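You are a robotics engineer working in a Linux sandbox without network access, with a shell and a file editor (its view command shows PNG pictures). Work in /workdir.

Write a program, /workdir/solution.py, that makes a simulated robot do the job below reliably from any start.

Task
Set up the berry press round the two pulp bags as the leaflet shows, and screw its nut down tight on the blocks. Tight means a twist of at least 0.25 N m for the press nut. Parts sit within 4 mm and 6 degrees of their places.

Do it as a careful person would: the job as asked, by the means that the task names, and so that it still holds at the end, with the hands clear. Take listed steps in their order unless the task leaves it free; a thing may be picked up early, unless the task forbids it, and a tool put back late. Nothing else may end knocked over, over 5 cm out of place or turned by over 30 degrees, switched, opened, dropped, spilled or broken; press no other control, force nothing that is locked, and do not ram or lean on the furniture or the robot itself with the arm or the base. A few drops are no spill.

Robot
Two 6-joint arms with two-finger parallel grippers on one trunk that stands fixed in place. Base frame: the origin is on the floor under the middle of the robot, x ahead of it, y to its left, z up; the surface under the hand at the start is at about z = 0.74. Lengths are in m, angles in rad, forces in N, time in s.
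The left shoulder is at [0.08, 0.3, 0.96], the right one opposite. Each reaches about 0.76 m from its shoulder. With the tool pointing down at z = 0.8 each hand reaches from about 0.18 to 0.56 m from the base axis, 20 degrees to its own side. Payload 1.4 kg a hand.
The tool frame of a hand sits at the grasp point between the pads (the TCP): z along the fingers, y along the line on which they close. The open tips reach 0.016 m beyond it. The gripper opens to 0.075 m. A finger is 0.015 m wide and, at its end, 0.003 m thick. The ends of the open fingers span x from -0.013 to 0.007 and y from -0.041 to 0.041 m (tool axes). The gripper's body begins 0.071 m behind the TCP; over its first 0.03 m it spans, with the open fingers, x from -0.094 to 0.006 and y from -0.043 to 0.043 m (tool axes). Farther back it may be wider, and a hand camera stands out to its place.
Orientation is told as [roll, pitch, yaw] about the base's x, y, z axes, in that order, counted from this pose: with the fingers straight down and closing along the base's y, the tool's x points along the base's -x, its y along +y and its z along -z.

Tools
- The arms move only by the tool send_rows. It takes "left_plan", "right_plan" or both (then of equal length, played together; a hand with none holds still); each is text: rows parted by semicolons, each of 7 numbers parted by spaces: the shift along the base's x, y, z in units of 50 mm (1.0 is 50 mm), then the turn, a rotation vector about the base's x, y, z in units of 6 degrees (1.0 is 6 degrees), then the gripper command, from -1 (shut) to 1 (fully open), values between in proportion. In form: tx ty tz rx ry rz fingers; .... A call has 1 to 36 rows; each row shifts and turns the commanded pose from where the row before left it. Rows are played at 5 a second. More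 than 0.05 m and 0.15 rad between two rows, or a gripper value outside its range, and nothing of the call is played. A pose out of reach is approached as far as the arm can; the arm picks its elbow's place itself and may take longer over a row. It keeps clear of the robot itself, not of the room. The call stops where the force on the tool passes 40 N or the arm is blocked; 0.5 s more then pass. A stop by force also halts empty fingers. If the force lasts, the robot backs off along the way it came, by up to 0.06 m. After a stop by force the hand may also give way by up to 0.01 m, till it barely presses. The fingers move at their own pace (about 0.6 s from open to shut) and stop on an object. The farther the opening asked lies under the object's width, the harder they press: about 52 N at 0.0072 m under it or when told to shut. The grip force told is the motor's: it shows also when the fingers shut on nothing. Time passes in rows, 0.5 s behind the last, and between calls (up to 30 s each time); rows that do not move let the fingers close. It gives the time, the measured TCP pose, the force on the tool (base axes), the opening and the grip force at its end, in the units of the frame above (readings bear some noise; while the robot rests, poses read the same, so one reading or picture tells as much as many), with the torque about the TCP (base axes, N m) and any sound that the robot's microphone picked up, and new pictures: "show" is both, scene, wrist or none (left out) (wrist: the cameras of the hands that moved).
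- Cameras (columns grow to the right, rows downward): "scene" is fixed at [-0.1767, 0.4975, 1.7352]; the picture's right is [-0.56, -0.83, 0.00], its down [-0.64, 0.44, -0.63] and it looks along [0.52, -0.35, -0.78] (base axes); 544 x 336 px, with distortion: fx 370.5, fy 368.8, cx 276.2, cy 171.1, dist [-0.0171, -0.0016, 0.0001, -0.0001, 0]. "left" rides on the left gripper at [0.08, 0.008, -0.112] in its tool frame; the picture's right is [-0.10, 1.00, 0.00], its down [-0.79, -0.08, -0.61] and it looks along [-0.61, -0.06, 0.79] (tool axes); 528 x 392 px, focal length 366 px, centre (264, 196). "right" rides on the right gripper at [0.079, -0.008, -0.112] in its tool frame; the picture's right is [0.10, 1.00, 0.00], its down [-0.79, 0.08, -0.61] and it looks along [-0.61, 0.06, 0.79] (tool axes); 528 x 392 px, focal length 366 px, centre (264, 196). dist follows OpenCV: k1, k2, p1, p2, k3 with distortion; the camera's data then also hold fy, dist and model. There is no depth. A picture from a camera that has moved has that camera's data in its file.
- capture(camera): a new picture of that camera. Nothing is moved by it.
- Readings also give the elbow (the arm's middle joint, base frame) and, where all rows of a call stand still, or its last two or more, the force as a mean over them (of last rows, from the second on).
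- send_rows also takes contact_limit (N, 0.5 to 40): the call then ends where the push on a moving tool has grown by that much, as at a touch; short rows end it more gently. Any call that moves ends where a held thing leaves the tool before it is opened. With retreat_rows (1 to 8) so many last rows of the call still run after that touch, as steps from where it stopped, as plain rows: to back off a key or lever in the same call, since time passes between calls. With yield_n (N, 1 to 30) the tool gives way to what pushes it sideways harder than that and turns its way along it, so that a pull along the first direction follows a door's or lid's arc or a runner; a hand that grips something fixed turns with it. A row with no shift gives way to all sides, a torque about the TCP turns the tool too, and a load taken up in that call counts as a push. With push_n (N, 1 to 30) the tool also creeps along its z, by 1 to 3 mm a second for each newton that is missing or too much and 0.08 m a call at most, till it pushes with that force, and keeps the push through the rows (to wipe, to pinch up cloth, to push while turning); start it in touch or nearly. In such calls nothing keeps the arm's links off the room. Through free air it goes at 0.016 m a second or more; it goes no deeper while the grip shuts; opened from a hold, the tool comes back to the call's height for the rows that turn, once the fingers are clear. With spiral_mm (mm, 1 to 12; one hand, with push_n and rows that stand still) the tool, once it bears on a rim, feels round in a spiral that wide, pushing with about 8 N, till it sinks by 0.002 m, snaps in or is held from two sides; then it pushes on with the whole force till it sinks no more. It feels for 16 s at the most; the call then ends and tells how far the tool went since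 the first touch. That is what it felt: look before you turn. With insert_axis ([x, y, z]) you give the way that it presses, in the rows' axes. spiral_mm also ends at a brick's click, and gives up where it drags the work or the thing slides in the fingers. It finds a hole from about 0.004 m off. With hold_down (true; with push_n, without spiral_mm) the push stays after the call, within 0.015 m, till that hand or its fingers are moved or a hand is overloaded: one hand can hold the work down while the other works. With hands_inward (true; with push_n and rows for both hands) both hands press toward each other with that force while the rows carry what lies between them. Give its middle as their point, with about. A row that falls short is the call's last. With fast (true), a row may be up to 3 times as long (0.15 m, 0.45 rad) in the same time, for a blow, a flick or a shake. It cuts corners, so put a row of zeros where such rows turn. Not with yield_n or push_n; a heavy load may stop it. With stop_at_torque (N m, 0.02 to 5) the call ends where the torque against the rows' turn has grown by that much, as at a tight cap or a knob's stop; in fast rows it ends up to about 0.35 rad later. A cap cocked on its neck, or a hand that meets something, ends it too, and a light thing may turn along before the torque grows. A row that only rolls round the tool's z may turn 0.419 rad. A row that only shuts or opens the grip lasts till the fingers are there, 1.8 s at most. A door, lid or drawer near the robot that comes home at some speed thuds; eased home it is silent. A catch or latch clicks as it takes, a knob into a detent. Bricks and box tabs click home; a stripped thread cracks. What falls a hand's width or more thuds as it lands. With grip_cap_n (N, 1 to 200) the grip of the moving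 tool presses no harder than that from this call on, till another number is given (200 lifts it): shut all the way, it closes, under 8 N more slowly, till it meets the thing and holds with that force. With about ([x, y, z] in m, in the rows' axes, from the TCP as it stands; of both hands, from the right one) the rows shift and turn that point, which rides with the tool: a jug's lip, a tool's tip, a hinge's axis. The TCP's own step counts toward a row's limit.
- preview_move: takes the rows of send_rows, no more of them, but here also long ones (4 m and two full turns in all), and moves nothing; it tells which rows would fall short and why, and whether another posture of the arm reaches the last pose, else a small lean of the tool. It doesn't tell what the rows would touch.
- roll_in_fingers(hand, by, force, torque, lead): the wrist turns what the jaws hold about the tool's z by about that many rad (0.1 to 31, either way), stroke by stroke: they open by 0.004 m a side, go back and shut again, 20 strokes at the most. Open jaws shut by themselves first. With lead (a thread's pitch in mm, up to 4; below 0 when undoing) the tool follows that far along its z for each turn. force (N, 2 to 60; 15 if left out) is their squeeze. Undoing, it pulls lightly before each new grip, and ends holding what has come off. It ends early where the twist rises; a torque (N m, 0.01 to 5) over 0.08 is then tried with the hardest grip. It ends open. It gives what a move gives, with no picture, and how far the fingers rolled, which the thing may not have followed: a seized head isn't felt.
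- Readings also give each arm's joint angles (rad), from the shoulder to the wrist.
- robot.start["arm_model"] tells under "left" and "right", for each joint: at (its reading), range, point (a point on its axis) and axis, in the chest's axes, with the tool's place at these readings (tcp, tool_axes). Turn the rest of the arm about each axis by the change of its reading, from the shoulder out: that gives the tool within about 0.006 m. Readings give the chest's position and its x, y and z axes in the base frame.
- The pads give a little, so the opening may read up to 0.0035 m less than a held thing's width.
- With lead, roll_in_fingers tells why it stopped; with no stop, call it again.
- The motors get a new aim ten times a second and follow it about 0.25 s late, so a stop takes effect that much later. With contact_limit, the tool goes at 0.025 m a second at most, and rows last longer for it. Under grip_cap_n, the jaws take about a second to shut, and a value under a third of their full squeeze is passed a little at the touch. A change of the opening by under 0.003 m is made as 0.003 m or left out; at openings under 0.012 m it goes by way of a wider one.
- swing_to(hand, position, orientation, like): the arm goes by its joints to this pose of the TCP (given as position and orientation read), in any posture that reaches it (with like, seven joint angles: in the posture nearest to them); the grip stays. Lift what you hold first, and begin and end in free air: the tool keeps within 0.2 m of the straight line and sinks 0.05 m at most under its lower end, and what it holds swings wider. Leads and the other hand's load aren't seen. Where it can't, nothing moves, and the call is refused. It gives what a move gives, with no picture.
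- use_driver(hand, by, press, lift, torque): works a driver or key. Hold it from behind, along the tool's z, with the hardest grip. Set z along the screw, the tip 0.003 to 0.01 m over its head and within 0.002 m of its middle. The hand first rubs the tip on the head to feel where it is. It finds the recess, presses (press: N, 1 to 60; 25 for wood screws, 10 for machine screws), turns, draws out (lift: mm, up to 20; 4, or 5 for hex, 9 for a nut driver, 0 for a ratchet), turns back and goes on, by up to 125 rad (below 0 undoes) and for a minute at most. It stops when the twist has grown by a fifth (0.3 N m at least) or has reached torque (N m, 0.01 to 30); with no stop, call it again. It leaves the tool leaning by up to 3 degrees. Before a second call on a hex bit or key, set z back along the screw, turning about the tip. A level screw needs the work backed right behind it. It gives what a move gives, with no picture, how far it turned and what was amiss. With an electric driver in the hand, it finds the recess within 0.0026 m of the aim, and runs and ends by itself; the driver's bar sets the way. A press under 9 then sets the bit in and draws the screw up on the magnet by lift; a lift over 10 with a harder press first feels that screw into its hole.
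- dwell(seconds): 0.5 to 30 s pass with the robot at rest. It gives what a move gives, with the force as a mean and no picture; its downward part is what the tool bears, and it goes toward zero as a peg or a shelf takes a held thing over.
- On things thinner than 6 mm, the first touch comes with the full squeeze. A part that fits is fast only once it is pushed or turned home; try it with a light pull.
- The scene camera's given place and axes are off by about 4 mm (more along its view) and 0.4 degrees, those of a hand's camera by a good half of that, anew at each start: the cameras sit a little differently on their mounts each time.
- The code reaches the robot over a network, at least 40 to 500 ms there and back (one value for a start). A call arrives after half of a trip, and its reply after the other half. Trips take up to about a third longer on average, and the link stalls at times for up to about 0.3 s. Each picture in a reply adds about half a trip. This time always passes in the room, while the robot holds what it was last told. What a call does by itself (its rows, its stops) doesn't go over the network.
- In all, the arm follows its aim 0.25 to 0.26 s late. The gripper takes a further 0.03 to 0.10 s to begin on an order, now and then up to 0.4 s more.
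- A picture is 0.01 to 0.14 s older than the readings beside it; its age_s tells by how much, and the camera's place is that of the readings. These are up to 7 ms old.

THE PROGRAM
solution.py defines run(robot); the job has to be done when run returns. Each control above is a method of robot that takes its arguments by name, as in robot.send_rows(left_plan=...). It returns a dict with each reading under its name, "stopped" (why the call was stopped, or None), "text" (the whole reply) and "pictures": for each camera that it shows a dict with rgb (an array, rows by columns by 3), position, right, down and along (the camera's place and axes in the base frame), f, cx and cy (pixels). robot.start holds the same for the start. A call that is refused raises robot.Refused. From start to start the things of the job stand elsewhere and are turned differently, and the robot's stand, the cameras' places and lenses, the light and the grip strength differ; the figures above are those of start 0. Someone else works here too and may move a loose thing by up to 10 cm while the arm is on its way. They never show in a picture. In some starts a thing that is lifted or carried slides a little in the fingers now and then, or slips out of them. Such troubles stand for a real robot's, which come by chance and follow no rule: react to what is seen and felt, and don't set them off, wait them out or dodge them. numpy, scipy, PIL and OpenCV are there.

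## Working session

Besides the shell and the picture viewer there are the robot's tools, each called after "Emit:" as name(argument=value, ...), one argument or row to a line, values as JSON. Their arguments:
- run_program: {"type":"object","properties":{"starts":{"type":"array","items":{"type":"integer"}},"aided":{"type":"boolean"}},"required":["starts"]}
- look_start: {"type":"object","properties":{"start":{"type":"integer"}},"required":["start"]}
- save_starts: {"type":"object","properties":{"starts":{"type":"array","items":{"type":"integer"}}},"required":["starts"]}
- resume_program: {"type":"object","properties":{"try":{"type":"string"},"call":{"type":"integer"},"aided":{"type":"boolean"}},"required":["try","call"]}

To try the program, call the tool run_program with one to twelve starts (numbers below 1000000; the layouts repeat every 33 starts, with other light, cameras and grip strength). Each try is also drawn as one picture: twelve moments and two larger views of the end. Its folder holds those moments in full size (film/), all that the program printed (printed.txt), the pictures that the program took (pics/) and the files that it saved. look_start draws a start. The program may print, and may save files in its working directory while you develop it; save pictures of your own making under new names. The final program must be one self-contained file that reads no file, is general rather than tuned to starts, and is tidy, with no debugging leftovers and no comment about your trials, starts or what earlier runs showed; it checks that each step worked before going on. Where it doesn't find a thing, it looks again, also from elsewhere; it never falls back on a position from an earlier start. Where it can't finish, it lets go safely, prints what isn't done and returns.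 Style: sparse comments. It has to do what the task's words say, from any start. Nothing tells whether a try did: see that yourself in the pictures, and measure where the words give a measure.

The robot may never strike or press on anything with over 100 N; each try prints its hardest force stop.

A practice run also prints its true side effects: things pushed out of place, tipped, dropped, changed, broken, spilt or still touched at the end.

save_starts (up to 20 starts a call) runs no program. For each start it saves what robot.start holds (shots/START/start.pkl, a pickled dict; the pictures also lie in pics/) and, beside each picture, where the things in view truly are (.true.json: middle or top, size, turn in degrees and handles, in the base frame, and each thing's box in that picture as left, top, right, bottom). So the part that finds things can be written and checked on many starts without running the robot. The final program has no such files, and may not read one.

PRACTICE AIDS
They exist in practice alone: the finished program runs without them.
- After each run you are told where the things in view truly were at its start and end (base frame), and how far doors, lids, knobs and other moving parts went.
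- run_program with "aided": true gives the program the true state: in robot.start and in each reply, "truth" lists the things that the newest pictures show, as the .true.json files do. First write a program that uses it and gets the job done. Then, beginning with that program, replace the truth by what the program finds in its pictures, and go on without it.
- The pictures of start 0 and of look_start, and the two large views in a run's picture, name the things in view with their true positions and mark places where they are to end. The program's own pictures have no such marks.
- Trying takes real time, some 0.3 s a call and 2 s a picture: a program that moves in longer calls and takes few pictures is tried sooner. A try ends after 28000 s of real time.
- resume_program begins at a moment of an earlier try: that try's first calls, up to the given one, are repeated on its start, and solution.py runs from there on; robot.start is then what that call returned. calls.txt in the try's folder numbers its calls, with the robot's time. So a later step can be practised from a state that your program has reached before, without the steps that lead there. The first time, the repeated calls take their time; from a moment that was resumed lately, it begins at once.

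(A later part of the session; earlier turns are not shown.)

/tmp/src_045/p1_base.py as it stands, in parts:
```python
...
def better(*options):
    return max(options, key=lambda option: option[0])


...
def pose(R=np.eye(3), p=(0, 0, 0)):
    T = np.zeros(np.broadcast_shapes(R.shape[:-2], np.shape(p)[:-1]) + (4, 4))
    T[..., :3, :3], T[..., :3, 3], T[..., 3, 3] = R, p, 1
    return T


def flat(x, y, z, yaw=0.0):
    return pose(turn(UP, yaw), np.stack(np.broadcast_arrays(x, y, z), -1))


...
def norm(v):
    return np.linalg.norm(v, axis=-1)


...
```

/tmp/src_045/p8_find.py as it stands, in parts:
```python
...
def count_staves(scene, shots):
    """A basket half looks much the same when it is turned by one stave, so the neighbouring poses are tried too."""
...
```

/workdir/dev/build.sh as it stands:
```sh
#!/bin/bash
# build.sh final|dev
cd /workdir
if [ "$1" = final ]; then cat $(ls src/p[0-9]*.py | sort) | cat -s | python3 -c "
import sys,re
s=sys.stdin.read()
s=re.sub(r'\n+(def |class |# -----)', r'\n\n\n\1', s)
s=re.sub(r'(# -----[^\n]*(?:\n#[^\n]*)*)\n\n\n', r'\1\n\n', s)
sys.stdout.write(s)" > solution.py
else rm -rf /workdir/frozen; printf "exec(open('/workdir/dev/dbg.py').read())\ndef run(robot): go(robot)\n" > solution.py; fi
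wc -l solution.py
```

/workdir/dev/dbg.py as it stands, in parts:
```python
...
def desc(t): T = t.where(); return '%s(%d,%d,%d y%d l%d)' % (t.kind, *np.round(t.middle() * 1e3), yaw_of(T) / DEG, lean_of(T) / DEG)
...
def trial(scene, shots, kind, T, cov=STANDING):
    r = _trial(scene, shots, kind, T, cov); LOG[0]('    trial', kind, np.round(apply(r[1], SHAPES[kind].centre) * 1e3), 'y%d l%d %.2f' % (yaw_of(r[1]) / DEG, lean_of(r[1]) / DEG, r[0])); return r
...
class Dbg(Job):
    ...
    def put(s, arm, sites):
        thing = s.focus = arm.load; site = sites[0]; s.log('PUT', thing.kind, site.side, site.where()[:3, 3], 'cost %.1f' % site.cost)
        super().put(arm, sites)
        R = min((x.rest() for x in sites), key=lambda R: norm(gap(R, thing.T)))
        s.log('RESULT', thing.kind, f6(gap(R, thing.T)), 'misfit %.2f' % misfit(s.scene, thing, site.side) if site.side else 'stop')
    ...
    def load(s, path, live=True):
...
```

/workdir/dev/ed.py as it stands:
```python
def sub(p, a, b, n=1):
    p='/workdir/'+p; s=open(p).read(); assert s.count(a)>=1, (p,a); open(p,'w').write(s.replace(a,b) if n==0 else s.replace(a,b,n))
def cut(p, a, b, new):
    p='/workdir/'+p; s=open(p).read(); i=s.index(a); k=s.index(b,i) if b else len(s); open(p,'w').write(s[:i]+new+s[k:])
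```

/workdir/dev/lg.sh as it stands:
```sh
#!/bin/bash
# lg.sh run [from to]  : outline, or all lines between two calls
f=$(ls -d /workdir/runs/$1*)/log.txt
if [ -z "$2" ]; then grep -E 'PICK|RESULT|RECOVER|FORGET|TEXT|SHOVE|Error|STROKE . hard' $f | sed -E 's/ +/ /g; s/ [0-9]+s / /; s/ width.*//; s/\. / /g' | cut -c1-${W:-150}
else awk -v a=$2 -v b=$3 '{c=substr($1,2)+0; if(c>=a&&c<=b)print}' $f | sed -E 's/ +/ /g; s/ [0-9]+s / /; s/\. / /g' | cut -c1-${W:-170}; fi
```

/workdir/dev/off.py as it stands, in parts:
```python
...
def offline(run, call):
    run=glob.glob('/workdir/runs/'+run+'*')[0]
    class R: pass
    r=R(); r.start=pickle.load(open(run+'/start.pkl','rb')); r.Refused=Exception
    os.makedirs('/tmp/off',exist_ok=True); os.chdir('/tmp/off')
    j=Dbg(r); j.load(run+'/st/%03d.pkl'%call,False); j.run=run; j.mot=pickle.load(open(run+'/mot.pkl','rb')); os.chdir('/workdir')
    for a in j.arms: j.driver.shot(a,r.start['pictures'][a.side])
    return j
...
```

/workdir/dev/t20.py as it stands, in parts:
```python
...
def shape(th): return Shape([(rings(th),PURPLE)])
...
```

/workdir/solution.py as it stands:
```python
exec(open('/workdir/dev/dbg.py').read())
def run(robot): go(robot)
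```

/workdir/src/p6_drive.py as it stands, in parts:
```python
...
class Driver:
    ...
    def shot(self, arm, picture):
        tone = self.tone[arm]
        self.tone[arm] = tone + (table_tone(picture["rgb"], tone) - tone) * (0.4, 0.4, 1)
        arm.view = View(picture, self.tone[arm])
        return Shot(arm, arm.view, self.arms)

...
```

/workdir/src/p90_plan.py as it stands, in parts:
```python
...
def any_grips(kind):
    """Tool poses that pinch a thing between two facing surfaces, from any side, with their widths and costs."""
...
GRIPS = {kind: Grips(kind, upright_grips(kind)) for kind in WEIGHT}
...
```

View /workdir/v/a.png

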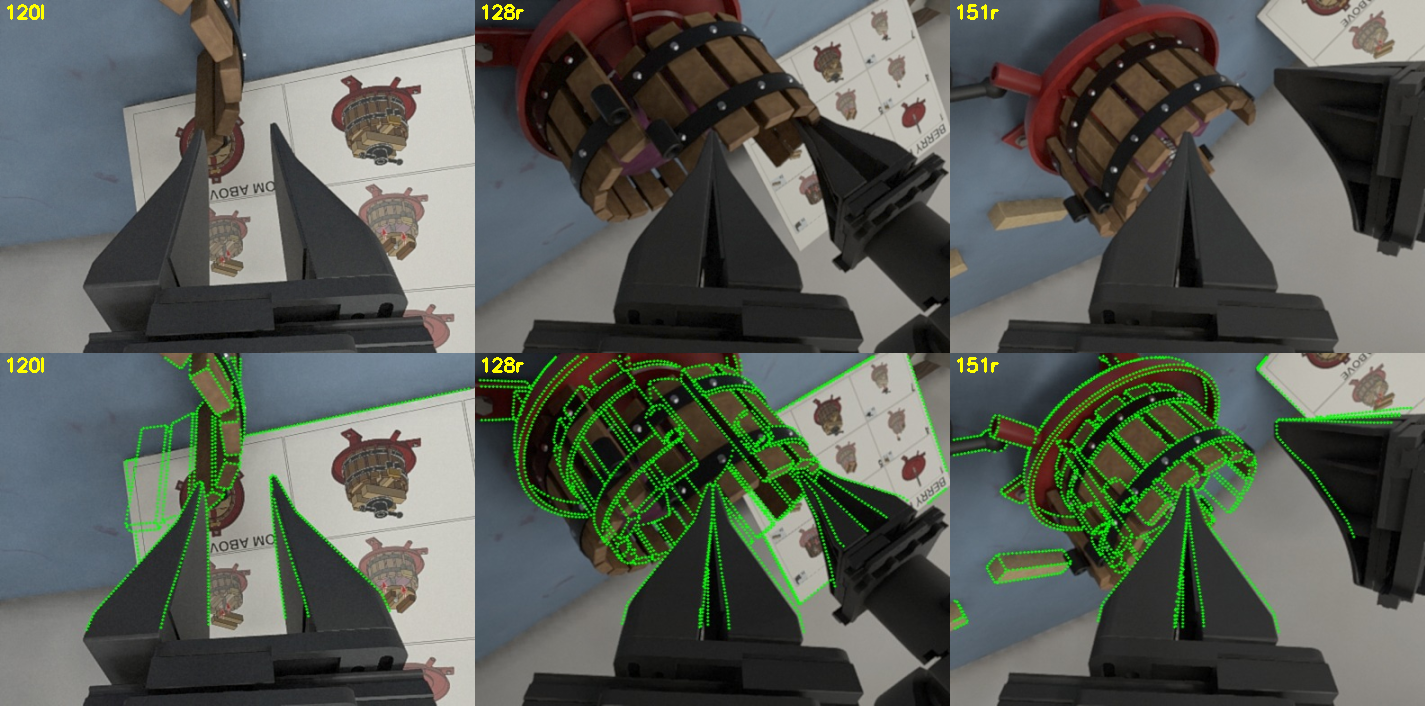

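```bash
cd /workdir; sed -n '/^def count_staves/,/^def /p' src/p8_find.py; sed -n '/^def trial/,/^def guess_lying/p' src/p8_find.py; sed -n '/^class Fit/,/^class Thing/p' src/p7_scene.py; sed -n '/^c71 /,/^c119 .*PICK/p' runs/045_start278/log.txt | grep -E "trial half|see . half|PICK half\(59" | cut -c1-130; ls runs/045_start278/st | tr '\n' ' '
```

```text
def count_staves(scene, shots):
    """A basket half looks much the same when it is turned by one stave, so the neighbouring poses are tried too."""
    for half in [half for half in scene.of("half") if not half.side]:
        scene.things.remove(half)
        tried = [trial(scene, shots, "half", half.T @ flat(0, 0, 0, k * (STAVES[1] - STAVES[0]) * DEG), FITTED) for k in (0, -1, 1)]
        scene.things.append(half)
        score, T = better(*tried)
        if score > tried[0][0] + 0.03:
            scene.put(half, T, FITTED)
def trial(scene, shots, kind, T, cov=STANDING):
    """Fits a thing from a guess, without keeping it. Returns how well it sits in the pictures, and its pose."""
    state, fits = scene.state(), []
    thing = scene.add(kind, T, cov)
    for shot in best_shots(shots, thing.shape, T, 4):
        eye = shot.eye
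        fits.append(scene.observe(shot, [thing])[thing])
        shot.eye = eye
        if len(fits) == 2 and not any(fit.good for fit in fits) and any(fit.bad for fit in fits):
            break
    T = thing.T
    scene.restore(state)
    counts = np.array([min(fit.count, 60) for fit in fits])
    return counts @ np.array([fit.edges * min(1, fit.colour / 0.6) for fit in fits]) / (counts.sum() + 8), T


def recalibrate(scene, shots):
    """Works the pictures through from scratch, starting at the present estimate."""
    scene.P = block_diag(np.diag(np.tile(CALIBRATION_SPREAD, 2) ** 2) * 0.3, *[FITTED] * len(scene.things))
    press = scene.things[0]
    ordered = best_shots(shots, press.shape, press.T, len(shots))
    for shot in ordered + [s for s in shots if s not in ordered]:
        scene.observe(shot)


def find_press(scene, shots):
    found = Hull(scene, shots).lying("press", pose(), [(0.3, -0.4), (0.8, 0.4)], 1, 360)
    if found:
        press = scene.add("press", found[0], spread((15, 15, 0.2), (0.2, 0.2, 8)))
        for shot in best_shots(shots, press.shape, press.T, len(shots)):
            scene.observe(shot)
        recalibrate(scene, shots)
        for shot in shots:
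            scene.render(shot)


def best_guess(scene, shots, kind, guesses, cov):
    """Tries some poses for one more thing of a kind. Returns the best score, with its pose and the covariance."""
    best = NO_GUESS
    for T in guesses:
        if best[0] < 0.68 and all(norm(t.middle() - apply(T, t.shape.centre)) > 0.015 for t in scene.of(kind)):
            best = better(best, (*trial(scene, shots, kind, T, cov), cov))
    return best


def guess_lying(scene, shots, hull, kind, hints):
class Fit:
    """How well a thing's model sits on a picture: edge points tried, share of them matched, share of its own colour."""

    def __init__(self, count=0, edges=0.0, colour=0.0):
        self.count, self.edges, self.colour = count, edges, colour
        self.good = count >= 15 and edges > 0.36 and colour > 0.4
        self.gone = count >= 25 and colour < 0.25
        self.bad = self.gone or count >= 25 and edges < 0.25


def pooled(fits):
    """One Fit for several pictures. It is good if any of them is."""
    counts = np.array([fit.count for fit in fits])
    total = Fit(counts.sum(), *np.average([(fit.edges, fit.colour) for fit in fits], 0, counts)) if counts.any() else Fit()
    if any(fit.good for fit in fits):
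        total.good, total.gone, total.bad = True, False, False
    return total


class Scene:
    def __init__(self, arms):
        self.arms, self.things = arms, []
        self.slots = {arm: slice(42 * i, 42 * i + 42) for i, arm in enumerate(arms)}
        self.P = np.diag(np.tile(CALIBRATION_SPREAD, 2) ** 2)
        self.posture = {arm: arm.q for arm in arms}
        self.table = None

    def of(self, kind):
        return [t for t in self.things if t.kind == kind]

    def add(self, kind, T, cov):
        self.things.append(Thing(kind, T, slice(len(self.P), len(self.P) + 6)))
        self.P = block_diag(self.P, cov)
        return self.things[-1]

    def put(self, thing, T, cov, holder=None):
        thing.T, thing.holder = T, holder
        self.P[thing.slot], self.P[:, thing.slot] = 0, 0
        self.loosen(thing, cov)

    def loosen(self, thing, cov):
        self.P[thing.slot, thing.slot] += cov

    def state(self):
        return self.P.copy(), [(t, t.T) for t in self.things], [a.calibration for a in self.arms], dict(self.posture)

    def restore(self, state, step=None):
        P, things, calibrations, posture = state
        step = np.zeros(len(P)) if step is None else step
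        self.P, self.things, self.posture = P.copy(), [t for t, _ in things], dict(posture)
        for thing, T in things:
            thing.T = nudged(T, step[thing.slot])
        for arm, c in zip(self.arms, calibrations):
            arm.calibration = c + step[self.slots[arm]]

    def age(self, shot):
        """The part of an arm's error that no calibration explains fades as the arm moves."""
        for arm, (q, _) in shot.stance.items():
            keep = math.exp(-np.abs(q - self.posture[arm]).max() / 0.5 - 0.01)
            drift = np.arange(len(self.P))[self.slots[arm]][DRIFT]
            self.P[drift] *= keep
            self.P[:, drift] *= keep
            self.P[drift, drift] += (1 - keep ** 2) * CALIBRATION_SPREAD[DRIFT] ** 2
            arm.calibration = np.r_[arm.calibration[:DRIFT.start], keep * arm.calibration[DRIFT]]
            self.posture[arm] = q

    def render(self, shot):
        shot.eye = shot.arm.eye(shot.stance[shot.arm][0])
        bodies = [(t.shape, t.where(shot.stance[t.holder][0] if t.holder else None)) for t in self.things]
        bodies += shot.arm.bodies(*shot.stance[shot.arm])[:3] + [SHELF]
        bodies += [body for arm in self.arms if arm is not shot.arm for body in arm.bodies(*shot.stance[arm])]
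        return Render(shot.view, shot.eye, bodies)

    def sensitivity(self, arm, q, frame):
        """The pose of an arm's hand or camera, and its twist for each unit of the state."""
        T = frame(np.tile(q, (43, 1)), arm.calibration + np.vstack([np.zeros(42), np.eye(42) * 1e-5]))
        A = np.zeros((6, len(self.P)))
        A[:, self.slots[arm]] = gap(T[0], T[1:]).T * 1e5
        return T[0], A

    def evidence(self, shot, render, wanted):
        """For each wanted thing and finger in view: its edge points, and how they move with the state."""
        eye, camera = self.sensitivity(shot.arm, shot.stance[shot.arm][0], shot.arm.eye)
        hands = {a: self.sensitivity(a, q, lambda q, c: a.links(q, c)[3]) for a, (q, _) in shot.stance.items()}
        for k, thing in enumerate(self.things + ["finger_a", "finger_b"]):
            edge = render.edges(k) if thing in wanted else None
            if edge is None or len(edge["points"]) < 8:
                continue
            finger, (shape, T) = isinstance(thing, str), render.things[k]
            holder, origin = shot.arm if finger else thing.holder, apply(T, shape.centre)
            M = -carried(origin - eye[:3, 3]) @ camera
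            axes = np.eye(6)
            if holder:
                hand, twist = hands[holder]
                M += carried(origin - hand[:3, 3]) @ twist
                axes = block_diag(hand[:3, :3], hand[:3, :3])
            if not finger:
                M[:, thing.slot] += carried(origin - T[:3, 3]) @ axes
            W = apply(T, edge["points"])
            C, n = apply(inv(eye), W), edge["normal"]
            g = (np.c_[n, -(n * C[:, :2]).sum(1) / C[:, 2]] * shot.view.f / C[:, 2:]) @ eye[:3, :3].T
            depth = np.r_[origin - eye[:3, 3], 0, 0, 0] * max(0.004, 0.3 * MM / shape.radius)
            error = MODEL_ERROR.get("finger" if finger else thing.kind, spread(0.25, 0.35)) + np.outer(depth, depth)
            yield dict(thing=thing, index=k, edge=edge, pix=shot.view.project(C), M=M, error=error,
                       J=np.c_[g, np.cross(W - origin, g)], blur=np.maximum(0.8, 0.3 * MM * shot.view.f / C[:, 2]))

    def solve(self, items, step, rounds):
        """Annealed least squares on the edge matches. Returns the step from the prior state, and the new covariance."""
        M = np.vstack([item["M"] for item in items])
        C = M @ self.P @ M.T + block_diag(*[item["error"] for item in items])
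        prior = -M @ step
        z = np.zeros(len(M))
        for share in np.linspace(0, 1, rounds):
            H, b = [], []
            for item, twist in zip(items, z.reshape(-1, 6)):
                J, (strength, offset) = item["J"], item["matches"]
                width = np.maximum(item["blur"], item["reach"] * 0.55 * 0.22 ** share)
                w = strength * np.exp(-0.5 * ((offset - (J @ twist)[:, None]) / width[:, None]) ** 2)
                total = w.sum(1)
                item["matched"] = total / (total + 0.15)
                weight = 0.3 * item["matched"] / width ** 2
                H.append(J.T @ (J * weight[:, None]))
                b.append(J.T @ (weight * (w * offset).sum(1) / (total + 1e-9)))
            H = block_diag(*H)
            gain = np.linalg.inv(np.eye(len(M)) + H @ C)
            y = gain @ (np.concatenate(b) - H @ prior)
            z = prior + C @ y
        PM = self.P @ M.T
        P = self.P - PM @ gain @ H @ PM.T
        return PM @ y, (P + P.T) / 2

    def observe(self, shot, wanted=None):
        """Updates the state from one picture. Returns a Fit for each thing."""
        self.age(shot)
        wanted = self.things + ["finger_a", "finger_b"] * (not shot.arm.load) if wanted is None else wanted
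        prior, step, reaches, fits = self.state(), np.zeros(len(self.P)), {}, {t: Fit() for t in self.things}
        for _ in range(5):
            render = self.render(shot)
            items = list(self.evidence(shot, render, wanted))
            if not items:
                self.restore(prior)
                return fits
            for item in items:
                C = item["M"] @ self.P @ item["M"].T + item["error"]
                doubt = math.sqrt(((item["J"] @ C) * item["J"]).sum(1).mean())
                last = reaches.get(item["thing"])
                item["reach"] = reaches[item["thing"]] = int(np.clip(last / 2.2 if last else 2.5 * doubt + 3, 4, 48))
                item["matches"] = shot.view.matches(item["pix"], item["edge"], item["reach"])
            before = step
            step, P = self.solve(items, before, 6)
            if max(item["reach"] for item in items) <= 5:
                break
            self.restore(prior, step)
        owner, stuff = render.thing[render.face], np.minimum(render.stuff[render.face], UNSEEN)
        colour = np.take_along_axis(shot.view.chance, stuff[..., None], 2)[..., 0]
        for item in items:
            own = colour[(owner == item["index"]) & (stuff != UNSEEN)]
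            fits[item["thing"]] = Fit(len(item["pix"]), item["matched"].mean(), own.mean() if len(own) else 1.0)
        misfits = [item["thing"] for item in items if item["matched"].mean() < 0.28]
        if misfits:
            self.restore(prior)
            return {**self.observe(shot, [t for t in wanted if t not in misfits]), **{t: fits[t] for t in misfits}}
        self.restore(prior, step)
        self.P, shot.eye = P, shot.arm.eye(shot.stance[shot.arm][0])
        return fits
c78 563s     trial half [528. 233. 837.] y97 l9 0.13
c78 564s     trial half [489.  72. 827.] y90 l0 0.00
c78 564s     trial half [490. -11. 827.] y-89 l0 0.00
c78 565s     trial half [550. 247. 788.] y116 l0 0.59
c78 565s     trial half [550. 248. 788.] y116 l0 0.58
c78 565s     trial half [565. 252. 788.] y94 l0 0.42
c78 565s     trial half [530. 224. 788.] y160 l0 0.41
c78 566s     trial half [581. 250. 788.] y72 l0 0.34
c78 566s     trial half [595. 242. 788.] y50 l0 0.25
c78 566s     trial half [527. 209. 788.] y-177 l0 0.33
c78 567s     trial half [260.  50. 788.] y-130 l0 0.02
c78 567s     trial half [604. 231. 788.] y26 l0 0.17
c78 567s     trial half [532. 196. 788.] y-155 l0 0.20
c78 568s     trial half [245. 205. 788.] y-100 l0 0.01
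c78 568s     trial half [260. -10. 788.] y-150 l0 0.04
c82 595s     trial half [538. 237. 841.] y107 l5 0.00
c82 595s     trial half [489.  72. 827.] y90 l0 0.00
c82 595s     trial half [490. -11. 827.] y-89 l0 0.00
c82 596s     trial half [553. 249. 788.] y114 l0 0.52
c82 596s     trial half [547. 245. 788.] y124 l0 0.46
c82 596s     trial half [566. 252. 788.] y94 l0 0.62
c82 596s     trial half [535. 225. 788.] y160 l0 0.00
c82 596s     trial half [596. 243. 788.] y51 l0 0.62
c82 596s     trial half [597. 240. 788.] y44 l0 0.54
c82 596s     trial half [530. 210. 788.] y180 l0 0.00
c82 596s     trial half [260.  50. 788.] y-130 l0 0.00
c82 596s     trial half [605. 231. 788.] y28 l0 0.63
c82 596s     trial half [535. 195. 788.] y-160 l0 0.00
c82 596s     trial half [245. 205. 788.] y-100 l0 0.00
c82 596s     trial half [260. -10. 788.] y-150 l0 0.00
c82 604s     trial half [466. 598. 824.] y-107 l73 0.06
c82 605s     trial half [448. 595. 843.] y-129 l164 0.07
c82 605s     trial half [464. 603. 824.] y-111 l87 0.09
c82 606s     trial half [408. 600. 867.] y49 l25 0.06
c82 606s     trial half [464. 579. 870.] y-136 l107 0.05
c82 607s     trial half [399. 619. 833.] y-123 l171 0.06
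c82 607s     trial half [455. 610. 831.] y-99 l81 0.08
c82 608s     trial half [415. 617. 870.] y-96 l119 0.08
c82 608s     trial half [457. 595. 850.] y-113 l76 0.09
c82 608s     trial half [456. 620. 825.] y-62 l21 0.09
c82 609s     trial half [466. 590. 837.] y-117 l123 0.07
c82 609s     trial half [402. 622. 850.] y-138 l18 0.05
c82 610s     trial half [395. 624. 830.] y-124 l13 0.06
c82 610s     trial half [395. 627. 831.] y-136 l23 0.06
c82 611s     trial half [441. 622. 819.] y-154 l31 0.06
c82 611s     trial half [425. 584. 886.] y-102 l96 0.05
c82 612s     trial half [412. 599. 871.] y-115 l155 0.06
c82 613s     trial half [457. 582. 840.] y-119 l61 0.06
c82 613s     trial half [455. 568. 853.] y99 l103 0.06
c82 614s     trial half [423. 611. 869.] y61 l144 0.12
c82 615s     trial half [424. 561. 849.] y95 l107 0.06
c82 615s     trial half [409. 562. 843.] y82 l164 0.06
c82 616s     trial half [416. 602. 871.] y67 l124 0.07
c82 617s     trial half [428. 619. 847.] y-166 l155 0.07
c82 618s     trial half [467. 619. 793.] y-55 l11 0.08
c82 618s     trial half [438. 613. 845.] y-67 l14 0.07
c82 619s     trial half [426. 607. 822.] y81 l83 0.04
c82 619s     trial half [291. 632. 785.] y-81 l75 0.09
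c82 619s     trial half [444. 615. 802.] y-90 l51 0.07
c82 620s     trial half [321. 620. 856.] y149 l134 0.08
c82 620s     trial half [339. 611. 816.] y124 l155 0.08
c82 620s     trial half [396. 616. 819.] y-109 l31 0.06
c82 621s     trial half [454. 604. 840.] y-96 l81 0.05
c82 621s     trial half [264. 590. 834.] y-89 l97 0.06
c82 621s     trial half [451. 579. 862.] y5 l113 0.06
c82 622s     trial half [275. 604. 808.] y-81 l61 0.09
c82 622s     trial half [424. 629. 838.] y-90 l83 0.05
c82 622s     trial half [428. 629. 831.] y-153 l155 0.07
c82 623s     trial half [397. 628. 845.] y-56 l92 0.04
c82 623s     trial half [414. 594. 858.] y48 l9 0.09
c82 629s     trial half [ 588. -334.  788.] y-96 l0 0.66
c82 629s     trial half [ 573. -329.  788.] y-118 l0 0.50
c82 630s     trial half [ 604. -332.  788.] y-73 l0 0.49
c82 630s     trial half [606. 231. 788.] y28 l0 0.14
c82 631s     trial half [611. 216. 788.] y6 l0 0.08
c82 632s     trial half [596. 243. 788.] y50 l0 0.25
c83 645s   see r half n409 e0.71 c0.89 [0.2 1.8 -0.0|-0.0 -0.0 0.1] 
c84 648s   see r half n629 e0.69 c0.87 [0.1 -0.3 0.0|0.0 0.0 -0.1] 
c86 655s   see r half n625 e0.67 c0.86 [-0.4 0.2 0.1|0.0 0.1 0.4] 
c86 656s   see r half n624 e0.67 c0.86 [-0.3 0.2 0.2|0.0 0.1 0.4] 
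c87 677s   see r half n613 e0.70 c0.90 [0.2 -0.1 -0.1|0.0 0.1 0.0] 
c87 677s   see r half n613 e0.70 c0.90 [0.2 -0.1 -0.1|0.1 0.2 0.0] 
c103 731s PICK half(596,243,788 y50 l0) left grip [69. 16. 98.] tilt 28 width 8.6
c105 741s   see l half n404 e0.26 c0.28 [0.0 0.0 0.0|0.0 0.0 0.0] 
c106 748s   see r half n730 e0.24 c0.61 [0.0 0.0 0.0|0.0 0.0 0.0] BAD:half
c115 787s     trial half [596. 246. 787.] y55 l3 0.21
c115 788s     trial half [489.  72. 827.] y90 l0 0.01
c115 789s     trial half [551. 247. 788.] y116 l0 0.60
c115 790s     trial half [550. 248. 788.] y116 l0 0.59
c115 791s     trial half [566. 252. 788.] y94 l0 0.44
c115 791s     trial half [581. 250. 788.] y72 l0 0.35
c115 792s     trial half [530. 224. 788.] y160 l0 0.41
c115 792s     trial half [528. 209. 788.] y-177 l0 0.32
c115 793s     trial half [596. 242. 788.] y50 l0 0.24
c115 794s     trial half [455. 185. 788.] y-59 l0 0.02
c115 794s     trial half [260.  60. 788.] y-130 l0 0.02
c115 795s     trial half [260. -10. 788.] y-150 l0 0.04
c115 796s     trial half [605. 225. 788.] y20 l0 0.13
c115 796s     trial half [585. 325. 788.] y-170 l0 0.06
c119 820s     trial half [596. 242. 788.] y50 l0 0.61
c119 820s     trial half [489.  72. 827.] y90 l0 0.00
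c119 826s     trial half [335. 641. 870.] y-5 l84 0.14
c119 827s     trial half [394. 621. 856.] y-137 l19 0.05
c119 828s     trial half [455. 594. 841.] y-138 l160 0.07
c119 829s     trial half [441. 607. 848.] y-152 l35 0.05
c119 830s     trial half [414. 619. 869.] y-98 l116 0.11
c119 831s     trial half [445. 592. 868.] y-154 l141 0.05
c119 831s     trial half [396. 601. 881.] y-131 l131 0.04
c119 832s     trial half [384. 627. 871.] y-157 l152 0.04
c119 833s     trial half [396. 618. 833.] y-124 l8 0.05
c119 833s     trial half [426. 621. 846.] y-165 l150 0.06
c119 834s     trial half [426. 600. 880.] y-71 l143 0.07
c119 835s     trial half [433. 603. 843.] y-106 l70 0.05
c119 836s     trial half [334. 608. 790.] y128 l5 0.06
c119 836s     trial half [381. 616. 897.] y-158 l143 0.04
c119 837s     trial half [414. 598. 885.] y47 l141 0.10
c119 837s     trial half [447. 571. 885.] y-126 l130 0.04
c119 838s     trial half [409. 601. 826.] y77 l76 0.06
c119 838s     trial half [486. 598. 816.] y-94 l126 0.05
c119 839s     trial half [426. 612. 861.] y-162 l31 0.05
c119 840s     trial half [457. 631. 829.] y-32 l167 0.06
c119 841s     trial half [322. 620. 835.] y169 l126 0.08
c119 842s     trial half [448. 618. 814.] y-149 l38 0.06
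c119 842s     trial half [405. 628. 841.] y-68 l84 0.04
c119 843s     trial half [333. 675. 862.] y-4 l83 0.17
c119 843s     trial half [335. 600. 824.] y134 l154 0.06
c119 844s     trial half [419. 585. 885.] y-112 l97 0.05
c119 844s     trial half [403. 603. 883.] y68 l142 0.07
c119 845s     trial half [327. 656. 857.] y-18 l114 0.11
c119 845s     trial half [431. 610. 847.] y55 l155 0.15
c119 846s     trial half [405. 601. 863.] y49 l24 0.07
c119 846s     trial half [394. 609. 829.] y84 l128 0.05
c119 847s     trial half [431. 593. 858.] y-117 l65 0.07
c119 847s     trial half [387. 619. 872.] y-156 l26 0.04
c119 848s     trial half [451. 608. 863.] y-90 l112 0.07
c119 848s     trial half [438. 569. 850.] y114 l93 0.06
c119 849s     trial half [393. 560. 843.] y98 l161 0.06
c119 849s     trial half [383. 610. 829.] y74 l147 0.05
c119 850s     trial half [335. 611. 815.] y136 l157 0.10
c119 850s     trial half [395. 620. 867.] y-142 l156 0.05
c119 850s     trial half [438. 589. 839.] y60 l103 0.07
c119 856s     trial half [596. 243. 787.] y50 l0 0.25
c119 856s     trial half [606. 230. 787.] y28 l0 0.13
c119 857s     trial half [581. 250. 787.] y72 l0 0.35
006.pkl 023.pkl 044.pkl 063.pkl 078.pkl 082.pkl 103.pkl 115.pkl 119.pkl 151.pkl 183.pkl 215.pkl 247.pkl 280.pkl 289.pkl 295.pkl 298.pkl 301.pkl 304.pkl 310.pkl 316.pkl 319.pkl 322.pkl 325.pkl 331.pkl 337.pkl 340.pkl 343.pkl 346.pkl 352.pkl 358.pkl 364.pkl 372.pkl 374.pkl tour006.pkl tour078.pkl tour115.pkl tour289.pkl tour310.pkl tour331.pkl tour352.pkl tour364.pkl tour372.pkl tumbled082.pkl tumbled119.pkl tumbled295.pkl tumbled298.pkl tumbled301.pkl tumbled304.pkl tumbled316.pkl tumbled319.pkl tumbled322.pkl tumbled325.pkl tumbled337.pkl tumbled340.pkl tumbled343.pkl tumbled346.pkl 
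```

```bash
cd /workdir; export OMP_NUM_THREADS=1 OPENBLAS_NUM_THREADS=1; cat > /tmp/e47.py <<'E'
exec(open('/workdir/dev/ed.py').read())
cut('src/p8_find.py','def count_staves',None,'''def count_staves(scene, shots):
    """A basket half looks much the same when it is turned by a stave, so it is turned on while that fits better."""
    for half in [half for half in scene.of("half") if not half.side]:
        for _ in STAVES:
            scene.things.remove(half)
            turned = [half.T @ flat(0, 0, 0, k * (STAVES[1] - STAVES[0]) * DEG) for k in (0, -1, 1)]
            tried = [trial(scene, shots, "half", T, FITTED) for T in turned]
            scene.things.append(half)
            score, T = better(*tried)
            if score <= tried[0][0] + 0.03:
                break
            scene.put(half, T, FITTED)
''')
E
tail -12 src/p8_find.py | head -3; python3 /tmp/e47.py; cat > dev/t46.py <<'E'
exec(open('/workdir/dev/off.py').read())
j=offline('045_start278',119); sc=j.scene; LOG[0]=print
shots=[]
for side,stance_,pic in pickle.load(open(j.run+'/st/tour115.pkl','rb')):
    arm=j.arms[side=='right']
    for a in j.arms: a.q,a.opening=stance_[a.side]
    shots.append(j.driver.shot(arm,pic))
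count_staves(sc,shots); print([desc(t) for t in sc.of('half')])
E
python3 dev/t46.py; printf "exec(open('/workdir/dev/dbg.py').read())\ndef run(robot): go(robot,'/workdir/runs/045_start275/start.pkl','/workdir/runs/045_start275/st/213.pkl',limit=330)\n" > solution.py; tail -12 dev/dbg.py
```

```text
    return best if best is NO_GUESS else better(best, best_guess(scene, close_ups, kind, [best[1]], best[2]))


    trial half [581. 250. 787.] y72 l0 0.35
    trial half [596. 243. 787.] y50 l0 0.25
    trial half [565. 252. 787.] y94 l0 0.43
    trial half [565. 252. 787.] y94 l0 0.43
    trial half [581. 250. 787.] y72 l0 0.35
    trial half [550. 248. 787.] y116 l0 0.59
    trial half [550. 248. 787.] y116 l0 0.59
    trial half [565. 252. 787.] y94 l0 0.44
    trial half [538. 239. 787.] y138 l0 0.49
['half(490,-9,827 y-89 l0)', 'half(550,248,787 y116 l0)']
    pickle.dump({k: v for k, v in robot.start.items()}, open('start.pkl', 'wb'))
    j = Dbg(robot); j.limit = limit
    try:
        if state: j.load(state)
        j.rand = np.random.default_rng(int(robot.start['pictures']['left']['rgb'].sum())); j.after = after; j.tight = not screw
        j.drops = list(j.rand.choice(kinds or list(PLACES), drops, replace=False))
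        j.work(); j.withdraw(); j.report()
        print('misfits', ' '.join('%s %.2f' % (t.kind[:3], misfit(j.scene, t, t.side)) for t in j.scene.things if t.side), '| real %ds' % (time.time() - j.t0))
    except Exception as e:
        j.log(traceback.format_exc()); print('CRASH', traceback.format_exc()[-500:])
    j.save()
    return j
```

Emit:
resume_program(
  try="045_start275",
  call=213,
)

```text
start 275: the program ran to its end; ended at 925 s after 57 calls; force stops 0; side effects: none; picture: runs/046_start275/film.png
truly, at the start (base frame, m): pulp bag middle [0.555, -0.149, 0.771], turned 57.0 degrees; basket half middle [0.57, -0.379, 0.787], turned -53.0 degrees; brass staple middle [0.341, -0.135, 0.766], turned -80.0 degrees; half-round board middle [0.422, 0.219, 0.758], turned 59.0 degrees; press block middle [0.745, -0.079, 0.753], turned -61.0 degrees; pulp bag middle [0.608, 0.213, 0.771], turned 88.0 degrees; basket half middle [0.511, 0.418, 0.787], turned 3.0 degrees; brass staple middle [0.33, -0.07, 0.766], turned -80.0 degrees; half-round board middle [0.338, 0.412, 0.758], turned 168.0 degrees; press block middle [0.425, -0.254, 0.753], turned 94.0 degrees; press nut middle [0.351, 0.045, 0.758], turned -131.0 degrees; staple holder middle [0.336, -0.103, 0.754], turned -80.0 degrees; leaflet middle [0.797, 0.285, 0.873], turned -89.0 degrees
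truly, at the end (base frame, m): pulp bag middle [0.54, -0.007, 0.816], turned -90.0 degrees; basket half middle [0.541, -0.011, 0.827], turned -90.0 degrees; brass staple middle [0.457, 0.03, 0.857], turned -90.0 degrees; half-round board middle [0.54, 0.066, 0.865], turned 90.0 degrees; press block middle [0.516, 0.029, 0.896], turned 90.0 degrees; pulp bag middle [0.54, 0.067, 0.816], turned 90.0 degrees; basket half middle [0.541, 0.07, 0.827], turned 90.0 degrees; brass staple middle [0.625, 0.029, 0.857], turned -90.0 degrees; half-round board middle [0.541, -0.007, 0.865], turned -90.0 degrees; press block middle [0.565, 0.031, 0.896], turned 90.0 degrees; press nut middle [0.351, 0.045, 0.758], turned -131.0 degrees; staple holder middle [0.336, -0.103, 0.754], turned -80.0 degrees; leaflet middle [0.797, 0.285, 0.873], turned -89.0 degrees
CRASH Traceback (most recent call last):
  File "<string>", line 121, in go
  File "/workdir/src/p92_job.py", line 457, in work
    self.install(kinds[0])
    ~~~~~~~~~~~~^^^^^^^^^^
  File "<string>", line 74, in install
  File "<string>", line 70, in guard
RuntimeError: dev time limit
```

```bash
cd /workdir; grep -vE "trial|FOUND" runs/046_start275/log.txt | head -24 | cut -c1-130; grep "trial block" runs/046_start275/log.txt | head -6;  W=130 dev/lg.sh 046_start275 | cut -c1-120; cp -r src /tmp/src_046; dev/build.sh final; python3 -m pyflakes solution.py 2>&1 | head; python3 -c "
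import ast;ast.parse(open('solution.py').read());print('ok')"; grep -n "DRAG_REACH\|open(" solution.py; awk 'length>130' solution.py | wc -l; cp solution.py /tmp/final_046.py
```

```text
c215 13s SHOVE block(754,-73,753 y-60 l1)
c216 32s   move l 1 [-1.2 -3.0 -1.6|-0.1 -0.3 0.1] F [ 4. -1.  3.] op 34.3
c217 39s   move r 2 [1.0 -0.4 -0.7|0.0 0.3 0.0] F [-4. -1.  3.] op 0.0
c217 39s   see r block n233 e0.78 c0.87 [0.6 -1.0 -0.0|-0.0 0.0 -0.4] 
c218 42s   move r 4 [-0.4 0.6 0.1|0.1 0.1 0.2] F [-10.  -4.   4.] op 0.0
c219 45s   move r 1 [14.4 6.3 35.9|1.4 -7.8 1.1] F [-6. -2. 10.] op 0.0
c222 70s   move r 9 [14.6 5.2 27.3|0.6 -7.4 1.6] F [3. 1. 3.] op 0.0
c223 72s   move r 4 [0.7 0.6 -0.3|-0.1 0.1 0.1] F [ 2.  0. -5.] op 0.0
c224 74s   move r 4 [-1.1 1.9 -0.4|0.0 -0.2 0.2] F [ 4.  1. -5.] op 0.0
c224 74s SHOVED True block(581,-173,753 y-60 l1)
c224 74s FORGET block(581,-173,753 y-60 l1)
c224 74s SURVEY
c225 80s   move r 1 [-1.3 -1.1 -0.2|0.3 -0.1 -0.0] F [ 1. -0. -1.] op 0.0
c231 117s PICK block(582,-170,753 y-60 l1) right grip [33.  0. 28.] tilt 35 width 25.6
c232 133s   move l 1 [-0.4 -0.2 -0.5|0.0 -0.0 -0.1] F [-1. -2. -2.] op 0.0
c233 139s   move r 1 [0.1 -0.7 -0.2|0.1 -0.1 -0.2] F [-5. -2. -0.] op 45.6
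c233 139s   see r block n108 e0.88 c0.93 [0.1 -2.2 -0.1|-0.2 0.4 0.0] 
c234 144s   move r 4 [0.8 -0.8 0.2|0.2 -0.0 -0.1] F [-4. -0.  2.] op 45.6
c234 144s   see r block n134 e0.88 c0.95 [0.4 -0.6 -0.1|-0.0 0.4 0.0] 
c236 154s   move r 4 [-1.0 0.6 -2.5|-0.2 0.5 0.0] F [11.  4. -2.] op 25.4
c236 154s   see r block n128 e0.85 c0.96 [-0.6 -0.6 0.1|-0.1 -0.0 -0.6] 
c236 154s PUT block -1 [0.524 0.034 0.886] cost 2.4
c238 179s   move r 8 [2.0 -0.3 0.0|0.4 -0.4 -0.1] F [-9. -6. -3.] op 25.4
c238 179s   see r block n129 e0.64 c0.87 [-0.1 -0.0 0.0|0.1 -0.0 -0.1] 
c231 108s     trial block [ 582. -171.  752.] y-60 l1 0.76
c215 SHOVE block(754,-73,753 y-60 l1)
c224 SHOVED True block(581,-173,753 y-60 l1)
c224 FORGET block(581,-173,753 y-60 l1)
c231 PICK block(582,-170,753 y-60 l1) right grip [33 0 28.] tilt 35
c253 RESULT block [-2.0 -0.2 -0.2|0.1 -1.9 2.1] misfit 0.61
c253 PICK block(522,34,896 y92 l1) left grip [32 0 27.] tilt 21
c270 RESULT block [1.1 -0.3 -0.1|-0.3 -2.1 -0.2] misfit 0.36
RuntimeError: dev time limit
2219 solution.py
python3.13: No module named pyflakes
ok
3
```

```bash
cd /workdir; awk 'length>130 {print FILENAME": "FNR": "$0}' src/p*.py; sed -n '/def touches/,/def slides/p' solution.py; python3 -c "
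import importlib.util,time
t=time.time(); s=importlib.util.spec_from_file_location('s','solution.py'); m=importlib.util.module_from_spec(s); s.loader.exec_module(m); print(time.time()-t, m.run)"
```

```text
src/p8_find.py: 79:             known = cv2.dilate(((stuff == range(8)) | (stuff == WHITE)).astype(np.uint8), np.ones((7, 7))) * (np.arange(8) != BLUE)
src/p90_plan.py: 65:             yield pose(np.c_[x, N[i], z], middle - rng.uniform(0.005, 0.011) * z), width, (norm(middle - shape.balance) / 0.04) ** 2
src/p90_plan.py: 73:         for shift, (name, side) in itertools.product(shifts, (("finger_a", 1), ("finger_b", -1), ("palm", 0), ("left_camera", 0))):
    def touches(self, thing):
        """Where a fingertip can push a thing's side, draw its top along without tipping it, or hook the back edge of a far
        one: points, normals and directions."""
        T = thing.where()
        P, N, _ = thing.shape.cloud(0.006)
        P, N, middle = apply(T, P), N @ T[:3, :3].T, apply(T, thing.shape.balance)
        base = cv2.convexHull(np.float32(P[P[:, 2] < P[:, 2].min() + 0.002, :2]))
        top = P[(N[:, 2] > 0.9) & (P[:, 2] > P[:, 2].max() - 0.002)]
        within = lambda outline, point, margin=0: cv2.pointPolygonTest(outline, tuple(point[:2]), True) > margin
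        if len(top) > 3:
            outline, centre = cv2.convexHull(np.float32(top[:, :2])), top.mean(0)
            long = np.linalg.svd(top - centre, full_matrices=False)[2][0]
            aside = ((top - centre) @ long).max() - 0.016
            ways = turn(UP, np.arange(0, 360, 15) * DEG) @ X
            foot = min((arm.foot for arm in self.scene.arms), key=lambda foot: norm(foot - centre))
            starts = [centre + along * long for along in ((0, -aside, aside) if aside > 0.01 else (0,))]
            for way, start in itertools.product(ways, starts):
                points = [start - back * way for back in np.arange(0, 0.04, 0.002)]
                firm = [point for point in points if within(outline, point, 0.004)
                        and within(base, 0.8 * point + 0.2 * middle + SLIDING_FRICTION * (point[2] - TABLE) * way)]
                yield from ((point, UP, way) for point in firm[:1])
                if norm((centre - foot)[:2]) > FAR and way @ unit((foot - centre) * (1, 1, 0)) > 0.7:
                    behind = [point for point in points if not within(outline, point, -0.005)]
                    yield from ((point, unit(UP - 0.3 * way), way) for point in behind[:1])
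        sides = np.flatnonzero((np.abs(N[:, 2]) < 0.2) & (np.abs(P[:, 2] - min(TABLE + 0.02, P[:, 2].max() - 0.003)) < 0.004))
        for k, slant in itertools.product(self.rng.permutation(sides)[:40], (-20, 0, 20)):
            if not within(base, P[k] + 0.012 * N[k]):
                yield P[k], N[k], turn(UP, slant * DEG) @ unit(N[k] * (-1, -1, 0))

    def slides(self, thing):
2.781799793243408 <function run at 0x7f3eb2b4ff60>
```

```bash
cd /workdir; cat > /tmp/e48.py <<'E'
exec(open('/workdir/dev/ed.py').read())
sub('src/p8_find.py',"""            known = cv2.dilate(((stuff == range(8)) | (stuff == WHITE)).astype(np.uint8), np.ones((7, 7))) * (np.arange(8) != BLUE)
""","""            known = cv2.dilate(np.uint8((stuff == range(8)) | (stuff == WHITE)), np.ones((7, 7))) * (np.arange(8) != BLUE)
""")
sub('src/p90_plan.py',"""            yield pose(np.c_[x, N[i], z], middle - rng.uniform(0.005, 0.011) * z), width, (norm(middle - shape.balance) / 0.04) ** 2
""","""            tool = pose(np.c_[x, N[i], z], middle - rng.uniform(0.005, 0.011) * z)
            yield tool, width, (norm(middle - shape.balance) / 0.04) ** 2
""")
sub('src/p90_plan.py',"""        for shift, (name, side) in itertools.product(shifts, (("finger_a", 1), ("finger_b", -1), ("palm", 0), ("left_camera", 0))):
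""","""        parts = ("finger_a", 1), ("finger_b", -1), ("palm", 0), ("left_camera", 0)
        for shift, (name, side) in itertools.product(shifts, parts):
""")
E
python3 /tmp/e48.py; sed -n 55,82p src/p90_plan.py; dev/build.sh final; diff solution.py /tmp/final_046.py | wc -l; python3 -c "
import importlib.util,time,numpy as np
def load(p):
    s=importlib.util.spec_from_file_location('s',p); m=importlib.util.module_from_spec(s); s.loader.exec_module(m); return m
a,b=load('solution.py'),load('/tmp/final_046.py')
print(all(np.array_equal(a.GRIPS[k].T,b.GRIPS[k].T) for k in a.GRIPS), all(np.array_equal(x[0],y[0]) for x,y in zip(a.any_grips('block'),b.any_grips('block'))))
s=np.random.randint(0,9,(20,20,1)); print(np.array_equal(np.uint8((s==range(8))|(s==3)),((s==range(8))|(s==3)).astype(np.uint8)), np.uint8((s==range(8))|(s==3)).dtype)"; rm -rf __pycache__; cp solution.py /tmp/final_047.py; rm -rf /tmp/src_047; cp -r src /tmp/src_047
```

```text
    """Tool poses that pinch a thing between two facing surfaces, from any side, with their widths and costs."""
    shape, rng = SHAPES[kind], np.random.default_rng(0)
    P, N, _ = shape.cloud(shape.radius / 12)
    for i in rng.integers(len(P), size=6000):
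        depth = (P[i] - P) @ N[i]
        aside = norm(P[i] - P - np.outer(depth, N[i]))
        facing = (N @ N[i] < -0.94) & (depth > 0.004) & (depth < WIDEST - 0.006) & (aside < shape.radius / 16)
        if facing.any():
            width, x = depth[facing].max(), unit(np.cross(N[i], rng.normal(size=3)))
            z, middle = np.cross(x, N[i]), P[i] - N[i] * width / 2
            tool = pose(np.c_[x, N[i], z], middle - rng.uniform(0.005, 0.011) * z)
            yield tool, width, (norm(middle - shape.balance) / 0.04) ** 2


class Grips:
    """Those of some tool poses, in a thing's own frame, at which the hand is clear of the thing."""

    def __init__(self, kind, rows, shifts=(0,)):
        self.T, self.width, self.cost = map(np.array, zip(*rows))
        parts = ("finger_a", 1), ("finger_b", -1), ("palm", 0), ("left_camera", 0)
        for shift, (name, side) in itertools.product(shifts, parts):
            S = self.T @ pose(p=np.outer(self.width + RELEASE_GAP, side * Y / 2) + shift)
            free = SHAPES[kind].distance(apply(S, SHAPES[name].probes), 0.003).min(1) > 0.002
            self.T, self.width, self.cost = self.T[free], self.width[free], self.cost[free]


GRIPS = {kind: Grips(kind, upright_grips(kind)) for kind in WEIGHT}

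2221 solution.py
14
True True
True uint8
```

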